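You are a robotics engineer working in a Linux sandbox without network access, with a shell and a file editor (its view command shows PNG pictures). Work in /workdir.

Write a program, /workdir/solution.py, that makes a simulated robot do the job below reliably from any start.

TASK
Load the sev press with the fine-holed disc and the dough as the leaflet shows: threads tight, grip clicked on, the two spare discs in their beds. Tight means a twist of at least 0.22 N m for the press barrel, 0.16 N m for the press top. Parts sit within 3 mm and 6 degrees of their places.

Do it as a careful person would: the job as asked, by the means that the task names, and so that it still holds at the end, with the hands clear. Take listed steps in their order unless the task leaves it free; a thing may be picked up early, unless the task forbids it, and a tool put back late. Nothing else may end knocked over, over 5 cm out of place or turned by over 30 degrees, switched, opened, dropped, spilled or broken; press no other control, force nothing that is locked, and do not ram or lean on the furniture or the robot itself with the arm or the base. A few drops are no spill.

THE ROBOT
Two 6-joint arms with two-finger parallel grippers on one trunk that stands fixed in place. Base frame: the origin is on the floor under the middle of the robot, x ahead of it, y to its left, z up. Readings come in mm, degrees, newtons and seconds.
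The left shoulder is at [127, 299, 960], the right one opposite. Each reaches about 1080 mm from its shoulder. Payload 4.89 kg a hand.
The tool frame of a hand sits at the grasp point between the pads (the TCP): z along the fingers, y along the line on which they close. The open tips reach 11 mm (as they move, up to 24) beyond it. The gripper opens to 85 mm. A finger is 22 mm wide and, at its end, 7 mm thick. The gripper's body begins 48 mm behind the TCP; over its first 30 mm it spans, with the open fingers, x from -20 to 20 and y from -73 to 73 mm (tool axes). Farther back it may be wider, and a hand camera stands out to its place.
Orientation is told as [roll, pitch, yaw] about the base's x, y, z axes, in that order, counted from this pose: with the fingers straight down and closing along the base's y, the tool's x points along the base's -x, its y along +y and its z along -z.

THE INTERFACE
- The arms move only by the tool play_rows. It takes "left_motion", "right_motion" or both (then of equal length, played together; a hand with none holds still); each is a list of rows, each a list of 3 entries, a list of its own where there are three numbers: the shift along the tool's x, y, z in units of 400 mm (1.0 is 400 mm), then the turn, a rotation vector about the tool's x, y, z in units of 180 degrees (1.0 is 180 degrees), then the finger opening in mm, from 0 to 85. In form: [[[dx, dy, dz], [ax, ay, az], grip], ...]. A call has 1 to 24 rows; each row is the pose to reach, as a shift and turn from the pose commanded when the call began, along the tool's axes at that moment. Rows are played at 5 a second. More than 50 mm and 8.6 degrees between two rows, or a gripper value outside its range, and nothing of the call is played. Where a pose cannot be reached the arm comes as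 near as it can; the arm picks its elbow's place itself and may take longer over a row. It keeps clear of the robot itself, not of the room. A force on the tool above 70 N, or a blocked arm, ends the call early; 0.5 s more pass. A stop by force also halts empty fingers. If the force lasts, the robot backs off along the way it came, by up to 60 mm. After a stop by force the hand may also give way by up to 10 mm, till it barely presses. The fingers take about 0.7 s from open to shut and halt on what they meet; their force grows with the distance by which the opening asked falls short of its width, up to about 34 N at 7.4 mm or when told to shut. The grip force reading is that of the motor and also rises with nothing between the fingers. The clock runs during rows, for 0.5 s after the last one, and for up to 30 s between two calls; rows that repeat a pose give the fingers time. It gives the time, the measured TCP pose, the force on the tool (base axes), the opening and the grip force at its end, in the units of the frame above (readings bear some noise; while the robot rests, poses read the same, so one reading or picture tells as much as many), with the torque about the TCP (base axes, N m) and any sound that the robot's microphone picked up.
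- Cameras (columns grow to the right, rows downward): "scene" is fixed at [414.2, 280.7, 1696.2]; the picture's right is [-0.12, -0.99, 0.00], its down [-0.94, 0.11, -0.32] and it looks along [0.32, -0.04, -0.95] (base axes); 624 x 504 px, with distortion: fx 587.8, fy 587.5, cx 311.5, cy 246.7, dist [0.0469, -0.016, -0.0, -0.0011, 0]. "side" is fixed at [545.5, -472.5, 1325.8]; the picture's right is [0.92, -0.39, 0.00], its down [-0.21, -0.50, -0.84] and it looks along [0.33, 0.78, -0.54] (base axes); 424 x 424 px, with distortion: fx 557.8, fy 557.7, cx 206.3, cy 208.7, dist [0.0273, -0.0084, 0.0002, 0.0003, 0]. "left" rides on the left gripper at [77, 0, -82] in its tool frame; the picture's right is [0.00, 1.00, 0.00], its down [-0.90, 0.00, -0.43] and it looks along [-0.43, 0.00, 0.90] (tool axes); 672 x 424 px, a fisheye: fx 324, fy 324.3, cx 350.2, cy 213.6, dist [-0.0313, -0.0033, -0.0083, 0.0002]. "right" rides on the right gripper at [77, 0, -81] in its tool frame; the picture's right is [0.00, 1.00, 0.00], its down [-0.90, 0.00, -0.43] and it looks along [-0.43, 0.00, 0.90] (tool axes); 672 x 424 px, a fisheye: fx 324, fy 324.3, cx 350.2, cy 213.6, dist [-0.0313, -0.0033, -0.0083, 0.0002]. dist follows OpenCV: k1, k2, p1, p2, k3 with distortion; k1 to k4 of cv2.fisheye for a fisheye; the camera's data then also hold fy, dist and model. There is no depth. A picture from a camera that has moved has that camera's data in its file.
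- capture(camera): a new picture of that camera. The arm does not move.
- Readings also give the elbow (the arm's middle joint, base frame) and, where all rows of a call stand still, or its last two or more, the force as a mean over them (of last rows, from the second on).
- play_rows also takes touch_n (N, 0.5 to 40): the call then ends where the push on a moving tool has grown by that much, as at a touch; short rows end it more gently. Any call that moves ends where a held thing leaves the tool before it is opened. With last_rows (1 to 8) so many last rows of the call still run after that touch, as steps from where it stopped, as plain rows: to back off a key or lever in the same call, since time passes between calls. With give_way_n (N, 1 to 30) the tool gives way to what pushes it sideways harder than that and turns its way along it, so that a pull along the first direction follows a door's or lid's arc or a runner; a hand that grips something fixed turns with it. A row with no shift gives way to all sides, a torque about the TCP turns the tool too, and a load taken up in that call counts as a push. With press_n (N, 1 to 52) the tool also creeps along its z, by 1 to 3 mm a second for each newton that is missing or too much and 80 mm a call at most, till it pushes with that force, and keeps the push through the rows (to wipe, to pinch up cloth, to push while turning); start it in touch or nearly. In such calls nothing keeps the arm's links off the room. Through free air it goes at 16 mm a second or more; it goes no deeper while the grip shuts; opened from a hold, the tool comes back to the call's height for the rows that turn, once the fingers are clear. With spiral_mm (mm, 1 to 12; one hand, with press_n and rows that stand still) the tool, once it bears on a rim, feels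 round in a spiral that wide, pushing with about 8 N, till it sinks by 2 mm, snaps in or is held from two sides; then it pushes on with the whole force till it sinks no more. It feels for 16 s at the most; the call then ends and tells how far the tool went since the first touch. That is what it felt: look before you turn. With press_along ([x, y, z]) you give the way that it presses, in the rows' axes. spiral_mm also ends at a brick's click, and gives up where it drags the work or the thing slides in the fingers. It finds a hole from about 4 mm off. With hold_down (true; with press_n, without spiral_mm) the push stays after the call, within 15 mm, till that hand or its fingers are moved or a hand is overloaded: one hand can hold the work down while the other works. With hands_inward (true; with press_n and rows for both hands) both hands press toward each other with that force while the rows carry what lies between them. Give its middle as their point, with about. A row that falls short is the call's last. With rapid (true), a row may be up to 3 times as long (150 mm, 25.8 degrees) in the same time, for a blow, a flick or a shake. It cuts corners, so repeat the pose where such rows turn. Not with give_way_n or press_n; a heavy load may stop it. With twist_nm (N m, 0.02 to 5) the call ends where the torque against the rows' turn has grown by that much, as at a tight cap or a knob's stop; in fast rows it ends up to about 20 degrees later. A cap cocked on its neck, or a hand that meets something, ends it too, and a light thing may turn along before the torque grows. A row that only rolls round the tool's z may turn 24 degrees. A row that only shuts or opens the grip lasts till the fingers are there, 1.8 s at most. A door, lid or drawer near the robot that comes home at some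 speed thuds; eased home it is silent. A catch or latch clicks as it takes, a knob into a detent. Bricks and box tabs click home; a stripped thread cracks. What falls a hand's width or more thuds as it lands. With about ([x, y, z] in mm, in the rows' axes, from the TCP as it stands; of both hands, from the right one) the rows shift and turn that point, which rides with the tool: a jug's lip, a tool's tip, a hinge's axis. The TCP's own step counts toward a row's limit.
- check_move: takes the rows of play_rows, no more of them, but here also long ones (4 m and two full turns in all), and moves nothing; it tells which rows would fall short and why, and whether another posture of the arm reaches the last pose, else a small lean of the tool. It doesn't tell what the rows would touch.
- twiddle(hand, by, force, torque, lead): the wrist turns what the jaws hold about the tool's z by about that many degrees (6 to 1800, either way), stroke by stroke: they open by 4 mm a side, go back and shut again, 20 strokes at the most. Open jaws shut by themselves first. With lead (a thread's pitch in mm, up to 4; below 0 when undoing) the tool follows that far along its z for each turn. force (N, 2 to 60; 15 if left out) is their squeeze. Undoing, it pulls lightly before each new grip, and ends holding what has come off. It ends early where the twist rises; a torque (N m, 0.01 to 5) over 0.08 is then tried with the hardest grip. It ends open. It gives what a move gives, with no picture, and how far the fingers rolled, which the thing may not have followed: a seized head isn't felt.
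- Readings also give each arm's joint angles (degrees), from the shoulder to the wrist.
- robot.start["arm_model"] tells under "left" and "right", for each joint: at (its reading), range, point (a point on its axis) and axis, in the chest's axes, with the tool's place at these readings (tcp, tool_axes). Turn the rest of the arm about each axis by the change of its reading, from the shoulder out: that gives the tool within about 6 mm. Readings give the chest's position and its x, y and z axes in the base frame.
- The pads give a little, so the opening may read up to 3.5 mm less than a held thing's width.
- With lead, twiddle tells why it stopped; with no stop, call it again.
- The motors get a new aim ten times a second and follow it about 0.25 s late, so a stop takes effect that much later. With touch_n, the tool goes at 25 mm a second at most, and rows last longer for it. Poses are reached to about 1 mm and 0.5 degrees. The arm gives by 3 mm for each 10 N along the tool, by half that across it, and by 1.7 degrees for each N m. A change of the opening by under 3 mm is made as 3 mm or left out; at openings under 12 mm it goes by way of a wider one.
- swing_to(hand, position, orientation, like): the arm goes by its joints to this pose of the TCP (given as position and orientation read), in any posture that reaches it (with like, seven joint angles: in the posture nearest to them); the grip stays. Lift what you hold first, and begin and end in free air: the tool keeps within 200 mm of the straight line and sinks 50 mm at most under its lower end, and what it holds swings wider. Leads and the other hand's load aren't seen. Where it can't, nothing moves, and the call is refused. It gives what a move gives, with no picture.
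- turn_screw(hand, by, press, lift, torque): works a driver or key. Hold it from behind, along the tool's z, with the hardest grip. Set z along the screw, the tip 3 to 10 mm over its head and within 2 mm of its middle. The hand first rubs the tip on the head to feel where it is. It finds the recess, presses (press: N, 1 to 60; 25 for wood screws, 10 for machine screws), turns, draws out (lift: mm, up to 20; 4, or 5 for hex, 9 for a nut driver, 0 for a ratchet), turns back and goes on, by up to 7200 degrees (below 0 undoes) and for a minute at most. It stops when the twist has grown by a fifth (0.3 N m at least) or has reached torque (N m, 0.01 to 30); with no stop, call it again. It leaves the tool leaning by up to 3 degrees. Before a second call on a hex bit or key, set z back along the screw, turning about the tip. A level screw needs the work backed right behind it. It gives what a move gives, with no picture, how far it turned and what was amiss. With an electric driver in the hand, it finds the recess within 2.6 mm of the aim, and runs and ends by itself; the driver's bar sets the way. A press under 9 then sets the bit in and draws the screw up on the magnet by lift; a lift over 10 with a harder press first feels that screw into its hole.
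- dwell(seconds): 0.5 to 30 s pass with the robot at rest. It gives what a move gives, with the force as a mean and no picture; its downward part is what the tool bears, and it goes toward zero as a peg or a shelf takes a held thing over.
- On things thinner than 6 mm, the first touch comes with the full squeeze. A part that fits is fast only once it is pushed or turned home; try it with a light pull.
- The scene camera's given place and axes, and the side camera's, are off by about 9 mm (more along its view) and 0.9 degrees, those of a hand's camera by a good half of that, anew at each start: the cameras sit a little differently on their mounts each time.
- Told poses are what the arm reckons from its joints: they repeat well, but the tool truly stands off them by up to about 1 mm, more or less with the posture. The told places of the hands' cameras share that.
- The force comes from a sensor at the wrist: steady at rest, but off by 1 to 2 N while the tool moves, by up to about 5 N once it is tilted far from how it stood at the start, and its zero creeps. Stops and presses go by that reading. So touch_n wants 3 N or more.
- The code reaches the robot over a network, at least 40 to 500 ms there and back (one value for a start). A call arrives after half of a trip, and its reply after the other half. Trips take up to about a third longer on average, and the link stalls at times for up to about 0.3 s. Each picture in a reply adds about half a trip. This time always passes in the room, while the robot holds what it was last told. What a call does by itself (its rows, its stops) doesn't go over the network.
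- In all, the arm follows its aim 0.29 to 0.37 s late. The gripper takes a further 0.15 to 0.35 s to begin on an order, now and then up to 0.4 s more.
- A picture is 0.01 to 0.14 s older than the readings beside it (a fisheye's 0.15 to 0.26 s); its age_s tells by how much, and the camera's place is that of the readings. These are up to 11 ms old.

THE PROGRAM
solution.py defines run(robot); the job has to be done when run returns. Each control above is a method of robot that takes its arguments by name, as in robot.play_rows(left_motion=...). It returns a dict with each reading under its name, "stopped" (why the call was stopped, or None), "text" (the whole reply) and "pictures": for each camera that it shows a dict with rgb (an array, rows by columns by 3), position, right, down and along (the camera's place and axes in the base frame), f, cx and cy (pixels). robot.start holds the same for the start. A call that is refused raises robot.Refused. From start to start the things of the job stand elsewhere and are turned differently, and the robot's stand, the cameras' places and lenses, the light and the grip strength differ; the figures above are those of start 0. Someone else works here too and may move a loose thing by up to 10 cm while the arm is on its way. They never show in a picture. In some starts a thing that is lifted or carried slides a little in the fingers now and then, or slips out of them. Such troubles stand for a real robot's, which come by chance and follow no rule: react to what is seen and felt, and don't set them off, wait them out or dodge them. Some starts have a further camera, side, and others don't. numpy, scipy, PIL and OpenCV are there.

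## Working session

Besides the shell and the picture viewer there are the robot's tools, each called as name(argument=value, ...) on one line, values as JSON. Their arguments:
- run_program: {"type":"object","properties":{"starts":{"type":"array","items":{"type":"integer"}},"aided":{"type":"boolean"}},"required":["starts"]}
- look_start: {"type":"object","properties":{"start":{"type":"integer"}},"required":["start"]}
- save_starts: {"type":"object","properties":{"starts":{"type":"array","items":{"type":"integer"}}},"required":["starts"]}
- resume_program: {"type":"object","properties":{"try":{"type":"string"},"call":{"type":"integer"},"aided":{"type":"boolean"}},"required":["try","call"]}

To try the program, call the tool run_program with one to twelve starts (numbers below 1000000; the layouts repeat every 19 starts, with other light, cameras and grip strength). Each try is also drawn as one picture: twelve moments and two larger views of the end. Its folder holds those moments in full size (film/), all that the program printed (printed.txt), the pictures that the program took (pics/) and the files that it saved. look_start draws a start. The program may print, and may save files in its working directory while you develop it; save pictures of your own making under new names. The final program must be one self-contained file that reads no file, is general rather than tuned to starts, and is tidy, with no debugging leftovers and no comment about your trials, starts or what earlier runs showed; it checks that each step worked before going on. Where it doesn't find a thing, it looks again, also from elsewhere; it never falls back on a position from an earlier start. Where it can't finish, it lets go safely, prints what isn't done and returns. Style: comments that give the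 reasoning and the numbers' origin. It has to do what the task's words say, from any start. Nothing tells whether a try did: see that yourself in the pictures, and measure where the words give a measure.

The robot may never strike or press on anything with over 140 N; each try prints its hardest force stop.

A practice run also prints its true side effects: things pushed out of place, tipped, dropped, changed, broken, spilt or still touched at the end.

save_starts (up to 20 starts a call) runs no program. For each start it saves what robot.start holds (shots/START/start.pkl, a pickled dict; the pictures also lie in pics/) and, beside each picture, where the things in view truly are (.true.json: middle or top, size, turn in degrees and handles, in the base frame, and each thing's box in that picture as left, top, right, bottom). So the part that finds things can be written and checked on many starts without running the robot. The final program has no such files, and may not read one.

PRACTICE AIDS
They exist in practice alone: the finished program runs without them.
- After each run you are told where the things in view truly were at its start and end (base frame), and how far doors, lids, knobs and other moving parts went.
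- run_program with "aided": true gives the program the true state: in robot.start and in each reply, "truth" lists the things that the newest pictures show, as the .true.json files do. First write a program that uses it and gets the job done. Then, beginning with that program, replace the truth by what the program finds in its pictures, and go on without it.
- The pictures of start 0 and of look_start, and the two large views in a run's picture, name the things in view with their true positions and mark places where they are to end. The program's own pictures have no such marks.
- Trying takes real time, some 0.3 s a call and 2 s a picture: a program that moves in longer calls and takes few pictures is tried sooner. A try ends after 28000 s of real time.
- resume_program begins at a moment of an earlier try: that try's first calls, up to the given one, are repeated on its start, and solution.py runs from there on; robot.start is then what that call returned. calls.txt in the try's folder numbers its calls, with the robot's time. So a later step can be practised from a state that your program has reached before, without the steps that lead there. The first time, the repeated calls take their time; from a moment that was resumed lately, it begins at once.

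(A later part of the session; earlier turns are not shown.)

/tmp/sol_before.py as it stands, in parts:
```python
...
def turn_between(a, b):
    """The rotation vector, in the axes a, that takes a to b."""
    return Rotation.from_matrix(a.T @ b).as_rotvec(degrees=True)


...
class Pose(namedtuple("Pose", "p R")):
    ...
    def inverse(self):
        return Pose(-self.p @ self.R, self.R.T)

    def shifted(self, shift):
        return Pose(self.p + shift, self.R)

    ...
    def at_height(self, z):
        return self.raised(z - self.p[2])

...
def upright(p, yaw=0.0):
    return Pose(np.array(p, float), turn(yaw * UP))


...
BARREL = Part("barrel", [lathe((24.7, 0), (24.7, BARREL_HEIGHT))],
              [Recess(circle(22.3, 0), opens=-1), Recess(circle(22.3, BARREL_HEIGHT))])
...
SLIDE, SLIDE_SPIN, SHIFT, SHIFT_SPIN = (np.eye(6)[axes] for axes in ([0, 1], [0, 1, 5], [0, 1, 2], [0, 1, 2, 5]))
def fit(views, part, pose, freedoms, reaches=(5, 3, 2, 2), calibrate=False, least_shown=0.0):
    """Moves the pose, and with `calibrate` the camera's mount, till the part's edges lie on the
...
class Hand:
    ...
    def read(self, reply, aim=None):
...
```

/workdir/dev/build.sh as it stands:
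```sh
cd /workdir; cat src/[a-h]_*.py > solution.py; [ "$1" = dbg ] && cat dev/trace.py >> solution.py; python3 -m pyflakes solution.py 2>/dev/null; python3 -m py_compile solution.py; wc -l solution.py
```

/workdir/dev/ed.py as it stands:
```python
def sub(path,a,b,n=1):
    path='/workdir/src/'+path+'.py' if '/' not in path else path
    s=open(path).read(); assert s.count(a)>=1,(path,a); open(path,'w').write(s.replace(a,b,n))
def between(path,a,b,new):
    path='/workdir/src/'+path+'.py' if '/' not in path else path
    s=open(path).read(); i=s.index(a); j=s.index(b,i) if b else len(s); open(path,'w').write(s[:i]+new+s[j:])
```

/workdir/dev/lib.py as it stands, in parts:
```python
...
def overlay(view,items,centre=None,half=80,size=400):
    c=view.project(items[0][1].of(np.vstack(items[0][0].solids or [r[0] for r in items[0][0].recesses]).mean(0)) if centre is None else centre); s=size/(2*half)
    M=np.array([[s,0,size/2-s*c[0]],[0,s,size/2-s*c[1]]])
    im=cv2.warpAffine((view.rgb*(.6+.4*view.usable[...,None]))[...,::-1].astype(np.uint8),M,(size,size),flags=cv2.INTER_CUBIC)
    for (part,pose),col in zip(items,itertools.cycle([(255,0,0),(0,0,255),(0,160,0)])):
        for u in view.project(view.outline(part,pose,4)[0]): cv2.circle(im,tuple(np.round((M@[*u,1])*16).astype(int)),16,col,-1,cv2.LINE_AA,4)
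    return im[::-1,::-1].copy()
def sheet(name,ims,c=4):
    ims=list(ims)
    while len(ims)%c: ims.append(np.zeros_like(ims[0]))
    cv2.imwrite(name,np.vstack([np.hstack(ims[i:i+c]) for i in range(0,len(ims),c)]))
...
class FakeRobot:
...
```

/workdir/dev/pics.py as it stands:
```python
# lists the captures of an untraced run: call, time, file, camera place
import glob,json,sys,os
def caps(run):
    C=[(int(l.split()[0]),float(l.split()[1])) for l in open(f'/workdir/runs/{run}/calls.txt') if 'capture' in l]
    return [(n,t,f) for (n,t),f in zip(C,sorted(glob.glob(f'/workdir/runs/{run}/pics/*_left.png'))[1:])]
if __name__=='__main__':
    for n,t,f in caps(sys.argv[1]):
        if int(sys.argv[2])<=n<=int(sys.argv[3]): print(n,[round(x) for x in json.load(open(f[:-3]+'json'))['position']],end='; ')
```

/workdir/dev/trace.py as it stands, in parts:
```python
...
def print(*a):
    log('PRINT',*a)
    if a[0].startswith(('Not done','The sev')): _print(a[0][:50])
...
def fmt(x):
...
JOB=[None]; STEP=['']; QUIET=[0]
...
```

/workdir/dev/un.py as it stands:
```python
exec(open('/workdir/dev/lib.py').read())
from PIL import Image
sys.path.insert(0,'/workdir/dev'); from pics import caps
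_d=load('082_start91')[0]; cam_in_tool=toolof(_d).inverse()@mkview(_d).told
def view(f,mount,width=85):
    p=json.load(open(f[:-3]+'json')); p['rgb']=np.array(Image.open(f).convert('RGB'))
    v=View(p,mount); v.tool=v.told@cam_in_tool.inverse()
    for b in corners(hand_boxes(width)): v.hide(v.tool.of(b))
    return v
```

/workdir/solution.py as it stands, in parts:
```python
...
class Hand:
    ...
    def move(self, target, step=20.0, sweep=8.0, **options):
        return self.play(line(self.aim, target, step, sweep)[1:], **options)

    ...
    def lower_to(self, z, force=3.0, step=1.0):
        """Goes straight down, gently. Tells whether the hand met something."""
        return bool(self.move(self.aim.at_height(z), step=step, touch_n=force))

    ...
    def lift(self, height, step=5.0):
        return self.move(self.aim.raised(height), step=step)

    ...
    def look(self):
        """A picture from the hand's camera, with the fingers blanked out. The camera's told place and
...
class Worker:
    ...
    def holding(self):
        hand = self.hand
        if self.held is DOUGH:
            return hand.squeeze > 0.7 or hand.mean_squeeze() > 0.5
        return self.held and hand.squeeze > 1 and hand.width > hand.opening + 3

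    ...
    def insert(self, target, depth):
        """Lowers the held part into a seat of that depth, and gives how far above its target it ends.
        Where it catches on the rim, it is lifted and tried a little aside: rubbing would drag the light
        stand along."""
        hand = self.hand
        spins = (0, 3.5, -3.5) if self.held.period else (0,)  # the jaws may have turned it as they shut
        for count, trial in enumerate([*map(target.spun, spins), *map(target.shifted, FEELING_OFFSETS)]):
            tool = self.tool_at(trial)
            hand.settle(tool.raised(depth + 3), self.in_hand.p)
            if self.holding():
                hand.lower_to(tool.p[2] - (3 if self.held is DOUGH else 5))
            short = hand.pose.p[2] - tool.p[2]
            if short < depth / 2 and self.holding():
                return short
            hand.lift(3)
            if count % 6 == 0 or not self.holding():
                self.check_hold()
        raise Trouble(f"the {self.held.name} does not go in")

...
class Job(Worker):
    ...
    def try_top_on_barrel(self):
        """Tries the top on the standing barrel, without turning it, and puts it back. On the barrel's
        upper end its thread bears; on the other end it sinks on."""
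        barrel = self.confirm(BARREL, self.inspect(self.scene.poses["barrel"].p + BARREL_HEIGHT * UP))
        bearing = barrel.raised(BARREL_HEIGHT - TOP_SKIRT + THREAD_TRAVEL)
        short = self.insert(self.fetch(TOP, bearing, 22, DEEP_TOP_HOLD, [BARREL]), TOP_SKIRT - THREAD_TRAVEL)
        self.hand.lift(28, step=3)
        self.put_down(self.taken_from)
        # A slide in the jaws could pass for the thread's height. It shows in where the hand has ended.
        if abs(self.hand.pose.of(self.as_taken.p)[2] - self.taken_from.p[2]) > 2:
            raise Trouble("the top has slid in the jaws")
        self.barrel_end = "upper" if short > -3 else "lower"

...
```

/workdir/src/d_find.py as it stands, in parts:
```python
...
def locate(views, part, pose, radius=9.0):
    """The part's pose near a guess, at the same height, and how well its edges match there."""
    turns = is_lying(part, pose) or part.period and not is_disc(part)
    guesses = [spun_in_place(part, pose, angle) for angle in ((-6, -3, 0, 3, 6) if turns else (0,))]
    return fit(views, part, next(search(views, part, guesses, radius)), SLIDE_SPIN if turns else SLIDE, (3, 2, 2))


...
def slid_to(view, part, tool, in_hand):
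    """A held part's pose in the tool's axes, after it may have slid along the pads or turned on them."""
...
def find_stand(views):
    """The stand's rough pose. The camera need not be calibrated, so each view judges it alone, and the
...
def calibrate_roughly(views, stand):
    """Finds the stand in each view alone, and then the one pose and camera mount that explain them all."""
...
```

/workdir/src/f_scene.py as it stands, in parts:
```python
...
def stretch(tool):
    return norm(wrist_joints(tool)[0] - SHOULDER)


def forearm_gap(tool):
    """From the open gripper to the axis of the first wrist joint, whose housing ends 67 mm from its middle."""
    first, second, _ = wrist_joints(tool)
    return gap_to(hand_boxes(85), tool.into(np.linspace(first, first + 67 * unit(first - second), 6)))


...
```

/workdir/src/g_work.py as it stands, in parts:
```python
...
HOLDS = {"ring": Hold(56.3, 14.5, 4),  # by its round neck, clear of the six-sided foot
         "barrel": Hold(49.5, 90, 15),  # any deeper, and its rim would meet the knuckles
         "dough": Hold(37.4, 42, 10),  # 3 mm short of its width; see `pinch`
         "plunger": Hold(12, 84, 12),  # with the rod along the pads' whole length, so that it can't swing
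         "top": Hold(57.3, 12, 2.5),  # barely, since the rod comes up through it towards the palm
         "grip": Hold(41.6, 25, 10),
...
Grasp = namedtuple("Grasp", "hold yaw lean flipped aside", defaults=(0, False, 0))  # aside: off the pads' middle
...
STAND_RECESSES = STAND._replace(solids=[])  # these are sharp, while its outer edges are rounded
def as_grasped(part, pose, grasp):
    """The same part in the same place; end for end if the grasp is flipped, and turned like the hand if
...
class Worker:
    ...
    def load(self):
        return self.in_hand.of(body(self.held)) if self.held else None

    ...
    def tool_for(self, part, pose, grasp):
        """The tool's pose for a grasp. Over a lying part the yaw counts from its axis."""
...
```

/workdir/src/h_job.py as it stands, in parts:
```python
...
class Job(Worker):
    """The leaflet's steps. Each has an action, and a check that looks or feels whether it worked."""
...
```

View /workdir/tmp/a.png

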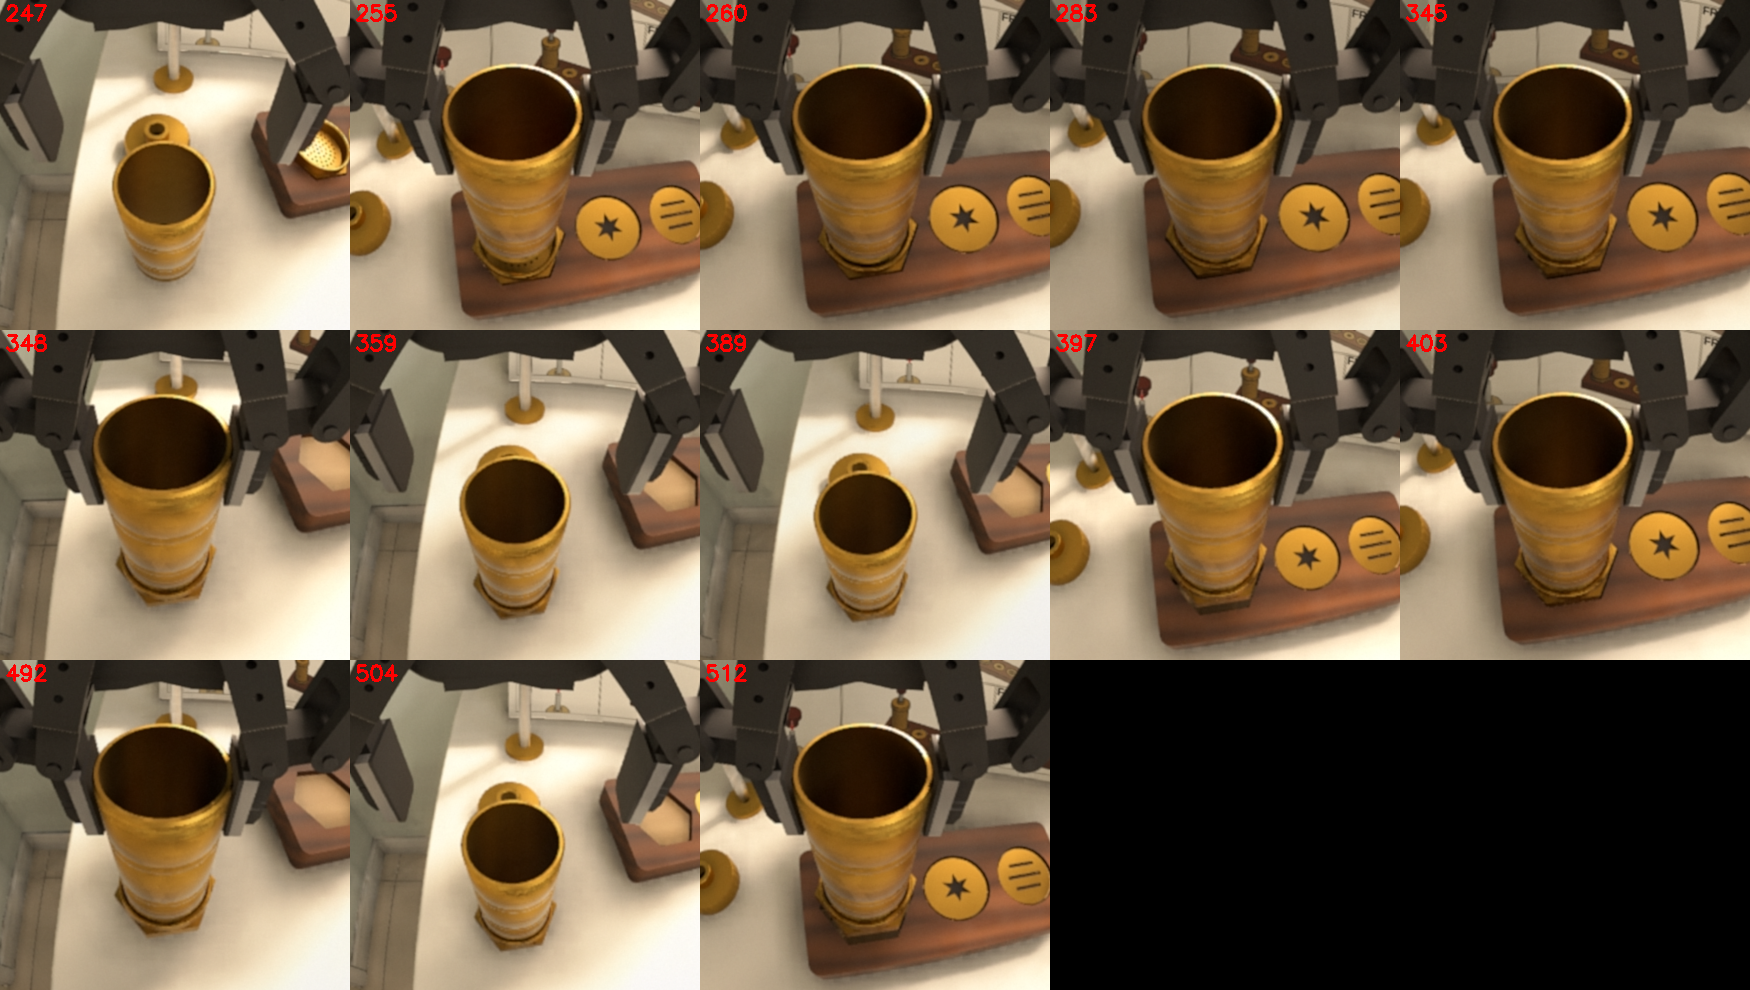

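```bash
cd /workdir && cat > tmp/q184.py <<'E'
exec(open('/workdir/dev/un.py').read())
run='103_start184'
D=load('100_start165'); off=D[6]['mount'][6:]
C=caps(run); mount=np.zeros(9); mount[6:]=off
vs=[view(f,mount) for n,t,f in C[:10]]
stand,m=calibrate_roughly(vs[:7],find_stand(vs[:4]))
stand,m=fit(vs,STAND_RECESSES,stand.at_height(740),SLIDE_SPIN,(8,6,4,3,2,2),True)
print(stand.p,stand.yaw,m,mount)
F={n:f for n,t,f in C}
v=view(F[247],mount)
pose,m=locate([v],BARREL,upright((735,486,740))); print(pose.p,m, v.tool.p, v.tool.yaw)
J=Job(FakeRobot(D[0])); g=Grasp(HOLDS['barrel'],0,0)
tool=J.tool_for(BARREL,pose,g); inh=tool.inverse()@as_grasped(BARREL,pose,g); print(tool.p,inh.p)
ims=[]
for n in (255,260,283,316,345,348):
    v=view(F[n],mount,49.5); t=v.tool.shifted(off)
    new=slid_to(v,BARREL,t,inh)
    free,m=fit([v],BARREL,t@new,np.eye(6),(3,2,2))
    print(n,'tool',t.p,'slid' if new is not inh else '',new.p,turn_between(inh.R,new.R),'foot',(t@new).p,'free',free.p,round(free.tilt,1),round(m,2))
    ims.append(overlay(v,[(BARREL,t@inh),(BARREL,t@new)],half=130,size=520))
    inh=new
sheet('tmp/a.png',ims,3)
E
python3 tmp/q184.py; sed -n 247,300p runs/103_start184/calls.txt | tr '\n' ';'
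```

```text
[828.44 293.02 740.  ] -77.608091731368 0.9397260273972603 [-3.37  3.36 -9.1   0.18 -0.02 -0.48 -0.86 -1.04  0.08]
[733.38 485.81 740.  ] 0.927007299270073 [735.14 485.76 886.84] -0.0381260581814219
[733.38 485.81 836.04] [ 0.    0.   96.04]
255 tool [816.87 353.32 893.87]  [ 0.    0.   96.04] [0. 0. 0.] foot [816.46 353.91 797.83] free [815.69 354.74 798.17] 0.2 0.91
260 tool [816.95 353.39 877.05]  [ 0.    0.   96.04] [0. 0. 0.] foot [816.52 353.97 781.01] free [814.82 354.31 781.61] 0.5 0.95
283 tool [817.73 352.29 872.23] slid [ 2.16  0.92 95.24] [-0.    0.43 -0.  ] foot [815.08 353.68 777.01] free [814.89 352.94 776.76] 0.9 0.87
316 tool [815.99 354.76 872.51]  [ 2.16  0.92 95.24] [0. 0. 0.] foot [812.85 355.71 777.3 ] free [813.09 354.36 776.87] 1.3 0.83
345 tool [820.28 352.16 873.46]  [ 2.16  0.92 95.24] [0. 0. 0.] foot [814.93 353.24 778.35] free [815.1  352.98 777.72] 2.4 0.87
348 tool [734.84 485.18 858.49]  [ 2.16  0.92 95.24] [0. 0. 0.] foot [732.33 486.89 763.27] free [732.57 486.77 762.45] 0.9 0.86
247 537.5 s capture;248 539.3 s play_rows;249 542.1 s play_rows;250 543.1 s play_rows;251 544.7 s play_rows;252 546.1 s play_rows;253 549.4 s play_rows;254 550.4 s play_rows;255 550.6 s capture;256 552.3 s play_rows;257 554.6 s play_rows;258 555.7 s play_rows;259 556.7 s play_rows;260 556.9 s capture;261 558.2 s play_rows;262 559.6 s play_rows;263 561.1 s play_rows;264 562.7 s play_rows;265 563.7 s play_rows;266 564.7 s play_rows;267 566.3 s play_rows;268 567.3 s play_rows;269 568.3 s play_rows;270 569.8 s play_rows;271 570.9 s play_rows;272 571.9 s play_rows;273 573.3 s play_rows;274 575.7 s play_rows;275 576.7 s play_rows;276 577.7 s play_rows;277 580.2 s play_rows;278 581.2 s play_rows;279 582.3 s play_rows;280 584.6 s play_rows;281 585.6 s play_rows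;282 586.6 s play_rows;283 586.8 s capture;284 588.0 s play_rows;285 590.6 s play_rows;286 591.6 s play_rows;287 592.6 s play_rows;288 594.0 s play_rows;289 595.4 s play_rows;290 596.8 s play_rows;291 598.2 s play_rows;292 599.6 s play_rows;293 601.9 s play_rows;294 602.9 s play_rows;295 603.9 s play_rows;296 605.3 s play_rows;297 606.7 s play_rows;298 608.2 s play_rows;299 609.6 s play_rows;300 611.0 s play_rows;
```

View /workdir/tmp/a.png

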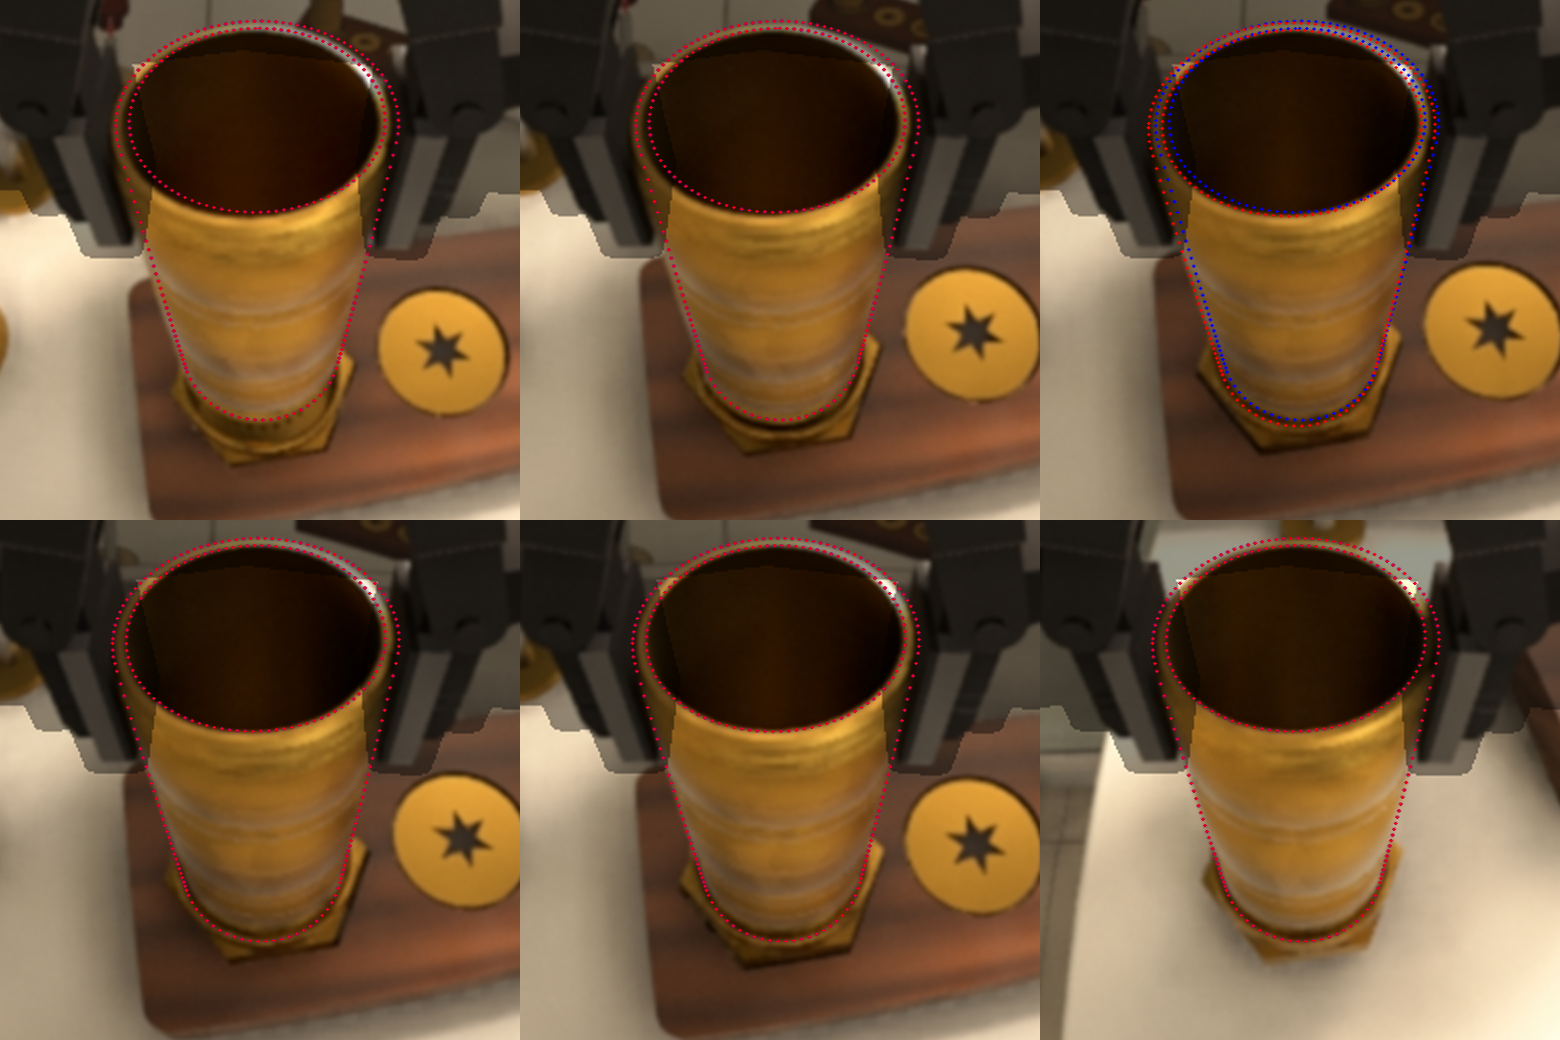

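```bash
cd /workdir
cat > dev/x184.py <<'E'
def _run(robot):
    job=Job(robot); JOB[0]=job
    hand=job.hand
    def tell(s):
        _print(s,fmt(hand.pose),'F',hand.force,'T',hand.torque,'w',hand.width,hand.squeeze,(hand.stopped or '')[:60])
    def true():
        hand.look(); _print('   ',[(n[:9],t['centre'],t['yaw'],t['tilt'],t['foot_top_z']) for n,t in robot.D[-1]['truth'].items() if 'barrel' in n or 'ring' in n or 'fine' in n])
    hand.opening=40.5
    tell('start'); top=hand.aim; true()
    for k in range(3):
        hand.lower_to(868.9-5); tell('lowered'); true()
        if k==2: break
        hand.lift(3); tell('lifted'); true()
        hand.move(top,step=6); tell('top'); true()
    hand.lower_to(863,force=6); tell('harder'); true()
E
sh dev/build.sh dbg; cat dev/x184.py >> solution.py
```

```text
1992 solution.py
```

resume_program(try="103_start184", call=273, aided=true)

```text
start 184: the program ran to its end; ended at 599 s after 26 calls; force stops 0; side effects: sev barrel is still touched; picture: runs/104_start184/film.png
truly, at the start (base frame, mm): sev press stand middle [830.0, 294.0, 754.0], turned -78.0 degrees; six-sided ring middle [642.0, 391.0, 749.0], turned 160.0 degrees; fine-holed disc middle [684.0, 176.0, 761.0], turned -98.0 degrees; potato dough roll middle [927.0, 101.0, 770.0], turned -9.0 degrees; plunger middle [922.0, 481.0, 795.0], turned 155.0 degrees; star disc middle [673.0, 98.0, 761.0], turned -98.0 degrees; slotted disc middle [694.0, 253.0, 761.0], turned -98.0 degrees; press barrel middle [735.0, 486.0, 792.0], turned -163.0 degrees; press top middle [833.0, 496.0, 753.0], turned -142.0 degrees; wooden palm grip middle [766.0, 136.0, 759.0], turned 78.0 degrees; disc board middle [684.0, 176.0, 750.0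], turned -98.0 degrees; folded blue t-shirt middle [825.0, -128.0, 771.0], turned -89.0 degrees; folded blue t-shirt middle [823.0, -125.0, 750.0], turned -91.0 degrees; steel saucer middle [857.0, 100.0, 745.0], turned 180.0 degrees
truly, at the end (base frame, mm): sev press stand middle [830.0, 295.0, 754.0], turned -78.0 degrees; six-sided ring middle [816.0, 355.0, 770.0], turned 103.0 degrees; fine-holed disc middle [817.0, 356.0, 766.0], turned -176.0 degrees; potato dough roll middle [927.0, 101.0, 770.0], turned -9.0 degrees; plunger middle [922.0, 481.0, 795.0], turned 155.0 degrees; star disc middle [832.0, 288.0, 765.0], turned 163.0 degrees; slotted disc middle [845.0, 228.0, 765.0], turned -77.0 degrees; press barrel middle [817.0, 355.0, 826.0], turned -160.0 degrees; press top middle [833.0, 495.0, 753.0], turned -141.0 degrees; wooden palm grip middle [766.0, 136.0, 759.0], turned 78.0 degrees; disc board middle [684.0, 176.0, 750.0], turned -98.0 degrees; sev press leaflet middle [1071.0, 290.0, 873.0], turned -90.0 degrees; steel saucer middle [857.0, 100.0, 745.0], turned 180.0 degrees
] T [0.1 0.  0. ] w 49.7 37.0 stopped in row 8 (left hand): the force on the tool changed 
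    [('six-sided', [817.0, 355.0, 770.0], 103.0, 0, [761.0, 779.0]), ('fine-hole', [818.0, 356.0, 766.0], -175.0, 0, [765.0, 768.0]), ('press bar', [817.0, 355.0, 826.0], -160.0, 0, [773.0, 879.0])]
lifted <[817.3 354.7 872.6] y2.3 t179.6> F [ 0.2  0.2 -4.2] T [-0.  0.  0.] w 49.7 36.9 
    [('six-sided', [817.0, 355.0, 773.0], 103.0, 0, [764.0, 782.0]), ('fine-hole', [818.0, 356.0, 769.0], -175.0, 0, [768.0, 771.0]), ('press bar', [817.0, 355.0, 829.0], -160.0, 0, [776.0, 881.0])]
top <[817.6 354.6 875.9] y2.3 t179.6> F [ 0.1 -0.7 -4. ] T [ 0.1 -0.  -0. ] w 49.7 36.5 
    [('six-sided', [817.0, 355.0, 776.0], 103.0, 0, [767.0, 785.0]), ('fine-hole', [818.0, 356.0, 772.0], -175.0, 0, [771.0, 774.0]), ('press bar', [817.0, 355.0, 832.0], -160.0, 0, [780.0, 885.0])]
lowered <[817.7 354.4 869.8] y2.3 t179.6> F [-0.2 -0.2 -2.3] T [ 0.  -0.1  0. ] w 49.7 36.5 stopped in row 10 (left hand): the force on the tool changed
    [('six-sided', [817.0, 355.0, 770.0], 103.0, 0, [761.0, 779.0]), ('fine-hole', [818.0, 356.0, 766.0], -175.0, 0, [765.0, 768.0]), ('press bar', [817.0, 355.0, 826.0], -160.0, 0, [773.0, 879.0])]
lifted <[817.4 354.5 872.6] y2.3 t179.6> F [-0.1  0.  -3.8] T [ 0.  -0.1  0. ] w 49.7 36.6 
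    [('six-sided', [817.0, 355.0, 773.0], 103.0, 0, [764.0, 782.0]), ('fine-hole', [818.0, 356.0, 769.0], -175.0, 0, [768.0, 771.0]), ('press bar', [817.0, 355.0, 829.0], -160.0, 0, [776.0, 882.0])]
top <[817.4 354.4 876.2] y2.3 t179.4> F [ 1.2 -0.6 -4.1] T [-0.1 -0.2 -0. ] w 49.7 36.2 
    [('six-sided', [816.0, 355.0, 776.0], 103.0, 0, [767.0, 786.0]), ('fine-hole', [817.0, 356.0, 773.0], -176.0, 0, [771.0, 774.0]), ('press bar', [817.0, 355.0, 832.0], -160.0, 0, [780.0, 885.0])]
lowered <[816.7 354.5 869.8] y2.3 t179.4> F [-0.5 -1.  -1.6] T [ 0.1 -0.1 -0. ] w 49.7 36.1 stopped in row 9 (left hand): the force on the tool changed 
    [('six-sided', [816.0, 355.0, 770.0], 103.0, 0, [761.0, 779.0]), ('fine-hole', [817.0, 355.0, 766.0], -176.0, 0, [765.0, 768.0]), ('press bar', [817.0, 355.0, 826.0], -160.0, 0, [773.0, 879.0])]
harder <[816.6 354.4 869.7] y2.3 t179.4> F [-0.3 -0.3 -1.6] T [ 0.1 -0.1 -0. ] w 49.7 36.2 stopped in row 5 (left hand): the force on the tool changed 
    [('six-sided', [816.0, 355.0, 770.0], 103.0, 0, [761.0, 779.0]), ('fine-hole', [817.0, 356.0, 766.0], -176.0, 0, [765.0, 768.0]), ('press bar', [817.0, 355.0, 826.0], -160.0, 0, [773.0, 879.0])]
```

```bash
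cd /workdir && sh dev/build.sh
```

```text
1918 solution.py
```

```bash
cd /workdir
python3 - <<'E'
import sys,json; sys.path.insert(0,'/workdir/dev')
from pics import caps
for n,t,f in caps('103_start179'):
    if n>130 and n<330: print(n,[round(x) for x in json.load(open(f[:-3]+'json'))['position']],end='; ')
E
grep -h SLID runs/0[6-9]*/log.txt runs/10*/log.txt | awk '{$1=$1};1' | head -70
```

```text
137 [888, 137, 863]; 145 [900, 295, 941]; 151 [881, 190, 970]; 154 [881, 326, 970]; 157 [760, 468, 890]; 166 [842, 259, 965]; 172 [761, 469, 865]; 178 [815, 198, 888]; 186 [738, 400, 907]; 192 [604, 323, 862]; 204 [786, 216, 1002]; 207 [786, 352, 1002]; 210 [622, 400, 1120]; 213 [622, 100, 1120]; 216 [779, 129, 1105]; 219 [795, 399, 1112]; 222 [656, 397, 1007]; 225 [722, 320, 1008]; 229 [722, 475, 1008]; 232 [623, 334, 861]; 240 [748, 368, 942]; 246 [689, 470, 970]; 249 [689, 334, 970]; 253 [887, 451, 888]; 262 [650, 402, 964]; 269 [888, 452, 865]; 276 [651, 402, 967]; 286 [785, 351, 1002]; 289 [785, 216, 1003]; 292 [621, 398, 1120]; 295 [622, 98, 1119]; 298 [779, 128, 1104]; 301 [796, 399, 1113]; 304 [650, 403, 1008]; 307 [714, 481, 1008]; 311 [715, 326, 1008]; 314 [650, 404, 967]; 322 [746, 282, 974]; 327 [746, 283, 957]; SLID top [0. 0.2 4.1] [-0. 0.7 0. ]
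SLID barrel [-0.8 -0. -1.6] [ 0. -0. -0.]
SLID barrel [ 0. -0.3 -2.7] [-0. 0. -0.]
SLID barrel [-0.7 0. -2.2] [ 0. 0. -0.]
SLID barrel [ 2.6 -0.2 0.5] [-0. -0.2 0. ]
SLID barrel [ 0.1 0.4 -2.7] [-0. -0. -0.]
SLID barrel [ 0.1 0.3 -2.7] [ 0. -0. -0.]
SLID star disc [ 3.6 0.1 -1.7] [-0.1 0.5 -0. ]
SLID ring [ 0.2 -0.2 3.8] [0.2 0.2 0. ]
SLID top [0.2 0.2 4.7] [-0. 1.3 0. ]
SLID star disc [-3. 0.3 -0.6] [ 1.3 -3.7 0. ]
SLID barrel [ 0.3 -0.1 -3.1] [0. 0. 0.]
SLID barrel [-0.5 -0.3 -2.1] [ 0. -0. 0.]
SLID barrel [-0.5 0.2 -2.3] [ 0. -0. 0.]
SLID barrel [-2.1 0.4 -1.6] [-0. -1.2 -0. ]
SLID barrel [ 0.2 -0.6 -2.4] [-0. 0. 0.]
SLID barrel [-0.5 0.1 -2.1] [ 0. 0. -0.]
SLID dough [ 1.1 -0. -5. ] [ 0. 17.1 -0. ]
SLID star disc [-0. 0.1 -2.5] [0. 0. 0.]
SLID top [-0.3 0.2 -0. ] [ 0. -4.2 0. ]
SLID ring [-0.9 0.2 5.1] [0.2 0.3 0. ]
SLID dough [ 0.7 -0.1 0.9] [ 0. -2.6 -0. ]
SLID grip [ 0.6 -0.2 4. ] [0. 0.4 0. ]
SLID grip [0.1 0.3 3.1] [ 0. -0.6 0. ]
SLID ring [-0.2 -0.1 4.6] [ 0. -0.1 0. ]
SLID dough [-3.1 -0. -3.5] [-0. 13.3 0. ]
SLID slotted disc [ 0.1 -0.6 -0.8] [-2.4 4.5 0. ]
SLID dough [-5. 0.1 5.1] [-0. 5.4 0. ]
SLID slotted disc [ 2.7 -0.4 -0.2] [ 2.2 0.2 -0. ]
SLID plunger [ 0.1 -0.2 15.2] [ 0. 1.7 -0. ]
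SLID grip [-0.2 -0. 4.4] [-0. -0.7 -0. ]
SLID barrel [2. 0.1 2.8] [ 0. 2.9 -0. ]
SLID barrel [ 0. -0.5 -1.9] [0. 0. 0.]
SLID top [ 1. -0.2 2.5] [-0. 2.2 0. ]
SLID barrel [-0.3 0.3 -2.2] [-0. 0. -0.]
SLID dough [ 0.6 0.1 -2.2] [0. 3.9 0. ]
SLID barrel [-0. 0.2 -2.2] [ 0. -0. 0.]
SLID barrel [-1. -0. -1.7] [ 0. -0. -0.]
SLID barrel [-0.3 -0.1 -1.9] [ 0. 0. -0.]
SLID plunger [-0.1 -0.3 6. ] [ 0. -3.4 0. ]
SLID barrel [-0.1 0. -2.5] [ 0. -0. -0.]
SLID barrel [-0.6 -0.3 -1.8] [0. 0. 0.]
SLID barrel [-0.1 0. -2.4] [0. 0. 0.]
SLID plunger [-1.6 -0.1 4.6] [-0. 0. 0.]
SLID barrel [ 0.2 0.2 -2.2] [-0. 0. 0.]
SLID barrel [-0.7 0.4 -1.8] [-0. 0. 0.]
SLID barrel [-0.1 -0.3 -2.1] [-0. -0. 0.]
SLID barrel [-0.7 0.4 -1.6] [ 0. -0. -0.]
SLID barrel [ 0.2 0.2 -2.2] [0. 0. 0.]
SLID barrel [-0.4 0.3 -1.9] [-0. -0. 0.]
SLID ring [-0.4 0.2 5.3] [-1.2 -0.8 0. ]
SLID barrel [ 0.3 -0.2 -2.1] [0. 0. 0.]
SLID barrel [-0.9 0. -1.9] [-0. -0. 0.]
SLID top [ 0.4 -0.3 2.6] [0. 0.6 0. ]
SLID top [0.2 0.1 3.7] [0. 0.3 0. ]
SLID star disc [-3.9 -0. -0.5] [0. 0.3 0. ]
SLID barrel [ 0.2 0. -2.1] [0. 0. 0.]
SLID barrel [ 0.1 -0.3 -2.2] [ 0. -0. 0.]
SLID barrel [1.3 0.2 1. ] [-0. -0.1 0. ]
```

```bash
cd /workdir && for f in runs/0[6-9]*/log.txt runs/10*/log.txt; do awk -v f=$(dirname $f | sed 's/runs.//') '/=====/{step=$0; sl=""} /SLID/{sl=sl" | "$2" "$3$4$5$6$7} /> plan/{sl=""} /> insert/{ if (step ~ /barrel into/ && $0 ~ / 6.60 /) print f, $(NF-1), sl}' $f; done | sort -k2 -n | awk '{print}' | tail -45; echo; for d in 7.00 5.00 3 10 12.50; do echo "depth $d:" $(grep -h "> insert" runs/0[6-9]*/log.txt | grep " $d ->" | awk '{print $(NF-1)}' | sort -n | tr '\n' ' '); done
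```

```text
080_start79 0.30 
078_start64 0.40 
080_start76 0.40 
080_start77 0.40 
068_start42 0.50 
068_start44 0.50 
068_start45 0.50 
080_start82 0.50 
068_start43 0.60 
080_start83 0.60 
100_start165 0.60 
067_start56 0.70 
068_start46 0.70 
078_start70 0.70 
078_start71 0.70 
080_start78 0.70 
080_start85 0.70 
080_start87 0.70 
094_start136 0.70 
100_start167 0.70 
067_start39 0.80 
067_start49 0.80 
068_start38 0.80 
078_start67 0.80 
078_start69 0.80 
078_start74 0.80 
068_start47 0.90 
080_start81 0.90 
067_start41 1.00 
068_start40 1.00 
078_start73 1.00 
080_start80 1.00 
080_start84 1.00 
080_start86 1.00 
082_start91 1.00 
078_start72 1.10 

depth 7.00: -1.17 -0.66 -0.32 -0.30 -0.30 -0.20 -0.20 -0.20 -0.20 -0.10 -0.10 -0.10 -0.10 -0.10 -0.10 -0.00 -0.00 -0.00 0.00 0.00 0.00 0.00 0.00 0.01 0.10 0.10 0.10 0.10 0.10 0.20 0.20 0.20 0.30 0.30 0.30 0.30 0.59 1.81
depth 5.00: -5.50 -5.40 -5.30 -5.30 -5.30 -5.20 -5.20 -5.20 -5.20 -5.10 -5.10 -5.00 -5.00 -5.00 -5.00 -5.00 -4.90 -4.80 -4.80 -4.70 -4.70 -1.10 -1.00 -1.00 -0.90 -0.90 -0.90 -0.90 -0.80 -0.80 -0.70 -0.70 -0.70 -0.70 -0.60 -0.60 -0.40 -0.30 -0.30 -0.20 -0.20 -0.20 -0.20 -0.20 -0.20 -0.10 -0.10 -0.10 -0.10 -0.10 -0.10 -0.10 -0.10 -0.10 -0.10 -0.00 0.00 0.00 0.00 0.00 0.00 0.00 0.10 0.10 0.10 0.10 0.23 0.88 1.57
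depth 3: -1.19 -0.40 -0.20 -0.20 -0.20 -0.10 -0.10 0.00 0.10 0.10 0.20 0.20 0.30 0.30 0.40 0.40 0.50 0.50 0.50 0.50 0.60 0.60 0.60 0.60 0.70 0.70 0.70 0.80 0.80 0.80 1.00 1.00 1.10 1.30
depth 10: -5.50 -5.50 -5.50 -5.42 -5.40 -5.40 -5.30 -5.30 -5.30 -5.20 -5.20 -5.20 -5.10 -5.06 -5.00 -5.00 -5.00 -5.00 -5.00 -4.93 -4.90 -4.90 -4.90 -4.90 -4.90 -4.87 -4.80 -4.80 -4.80 -4.80 -4.70 -4.60 -4.50 -4.50
depth 12.50: -1.40 -1.20 -1.10 -1.10 -0.90 -0.90 -0.90 -0.80 -0.80 -0.60 -0.60 -0.60 -0.60 -0.50 -0.30 -0.20 -0.20 -0.00 0.10 0.10 0.30 0.30 0.40 0.40 0.40 0.50 0.50 0.50 0.50 0.50 0.50 0.50 1.80
```

```bash
cd /workdir && sed -n 186,206p runs/103_start179/calls.txt | tr '\n' ';'; cat > tmp/q179.py <<'E'
exec(open('/workdir/dev/un.py').read())
C={n:f for n,t,f in caps('103_start179')}
ims=[]
for n in (178,186,192,210,222,232,240,246):
    v=view(C[n],np.zeros(9)); print(n,v.tool.p,round(v.tool.yaw),round(v.tool.tilt), round(stretch(v.tool)),round(forearm_gap(v.tool)))
    im=cv2.resize(cv2.imread(C[n])[::-1,::-1],None,fx=.7,fy=.7); cv2.putText(im,str(n),(5,20),0,.7,(0,0,255),2); ims.append(im)
sheet('tmp/a.png',ims,4)
E
python3 tmp/q179.py
```

```text
186 355.7 s capture;187 357.4 s play_rows;188 359.8 s play_rows;189 361.4 s play_rows;190 367.8 s play_rows;191 368.9 s play_rows;192 369.0 s capture;193 370.8 s play_rows;194 373.8 s play_rows;195 374.8 s play_rows;196 377.4 s play_rows;197 378.8 s play_rows;198 384.4 s play_rows;199 389.6 s play_rows;200 391.7 s play_rows;201 393.5 s play_rows;202 398.1 s play_rows;203 399.0 s play_rows;204 399.2 s capture;205 403.9 s play_rows;206 404.9 s play_rows;178 [913.16 252.57 885.28] 30 135 658 117
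186 [736.77 398.93 794.68] 30 135 747 163
192 [698.35 376.03 829.86] 30 150 439 133
210 [ 699.98  397.65 1038.49] 0 180 616 145
222 [734.33 396.02 926.12] 0 180 598 144
232 [717.89 386.19 829.28] 29 150 457 133
240 [732.2  393.92 834.33] -60 120 725 99
246 [726.94 402.37 888.83] -60 180 580 153
```

View /workdir/tmp/a.png

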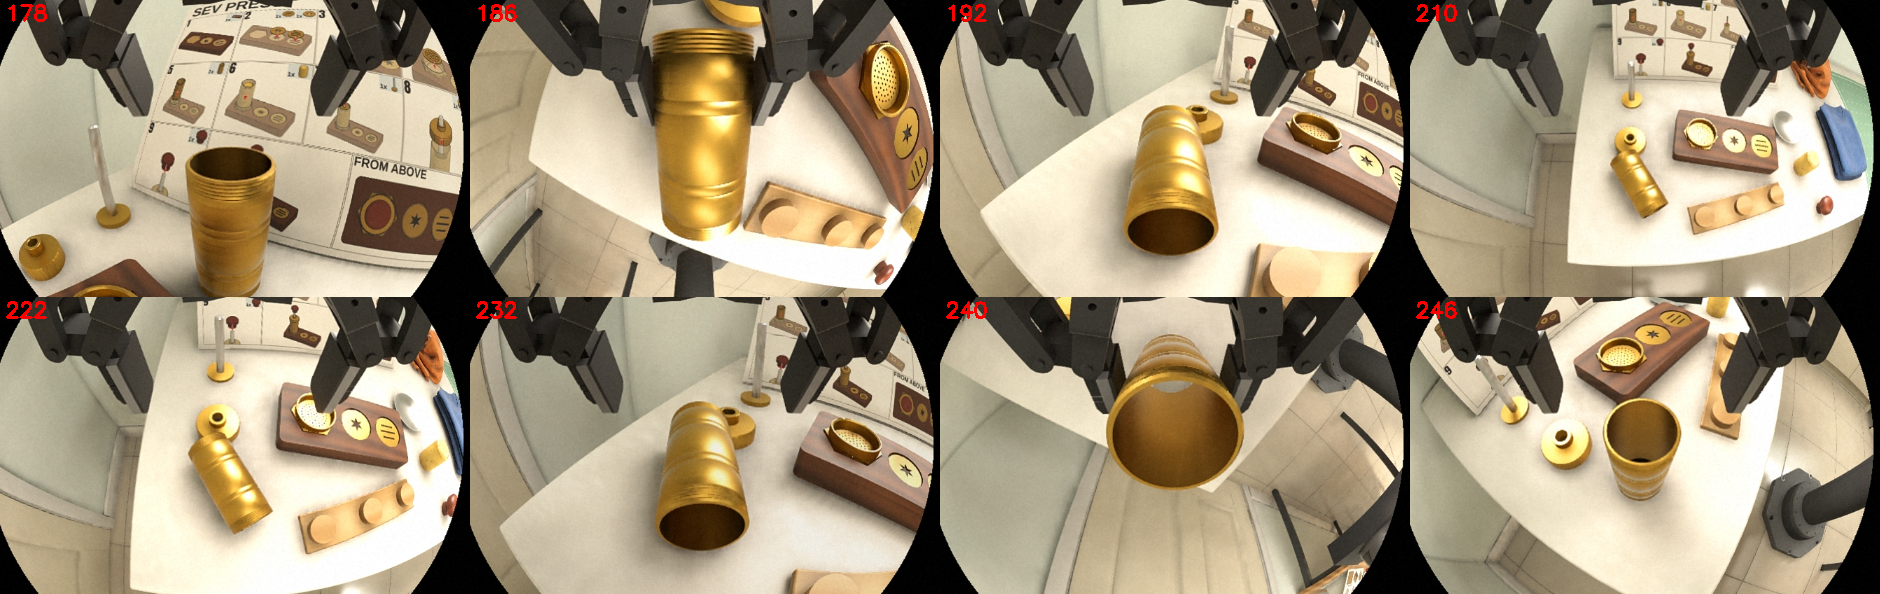

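```bash
cd /workdir && python3 - <<'E'
import sys; sys.path.insert(0,'/workdir/dev')
from ed import *
sub('g_work','''            short = hand.pose.p[2] - tool.p[2]
            if short < depth / 2 and self.holding():
''','''            short = hand.pose.p[2] - tool.p[2]
            # No part slides up in the jaws. Where sight says so, it may have erred along its rays.
            doubt = max(0, (trial @ self.as_taken.inverse()).p[2] - tool.p[2])
            if short - doubt < depth / 2 and self.holding():
''')
sub('h_job','''"upper" if short > -3 else "lower"''','''"upper" if short > -3.5 else "lower"  # unhindered, the hand goes 5 mm on''')
E
sh dev/build.sh; awk 'length>120' solution.py; cp -r src old/src15; diff -r old/src14 old/src15
```

```text
1920 solution.py
diff -r old/src14/g_work.py old/src15/g_work.py
447c447,449
<             if short < depth / 2 and self.holding():
---
>             # No part slides up in the jaws. Where sight says so, it may have erred along its rays.
>             doubt = max(0, (trial @ self.as_taken.inverse()).p[2] - tool.p[2])
>             if short - doubt < depth / 2 and self.holding():
diff -r old/src14/h_job.py old/src15/h_job.py
166c166
<         self.barrel_end = "upper" if short > -3 else "lower"
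---
>         self.barrel_end = "upper" if short > -3.5 else "lower"  # unhindered, the hand goes 5 mm on
```

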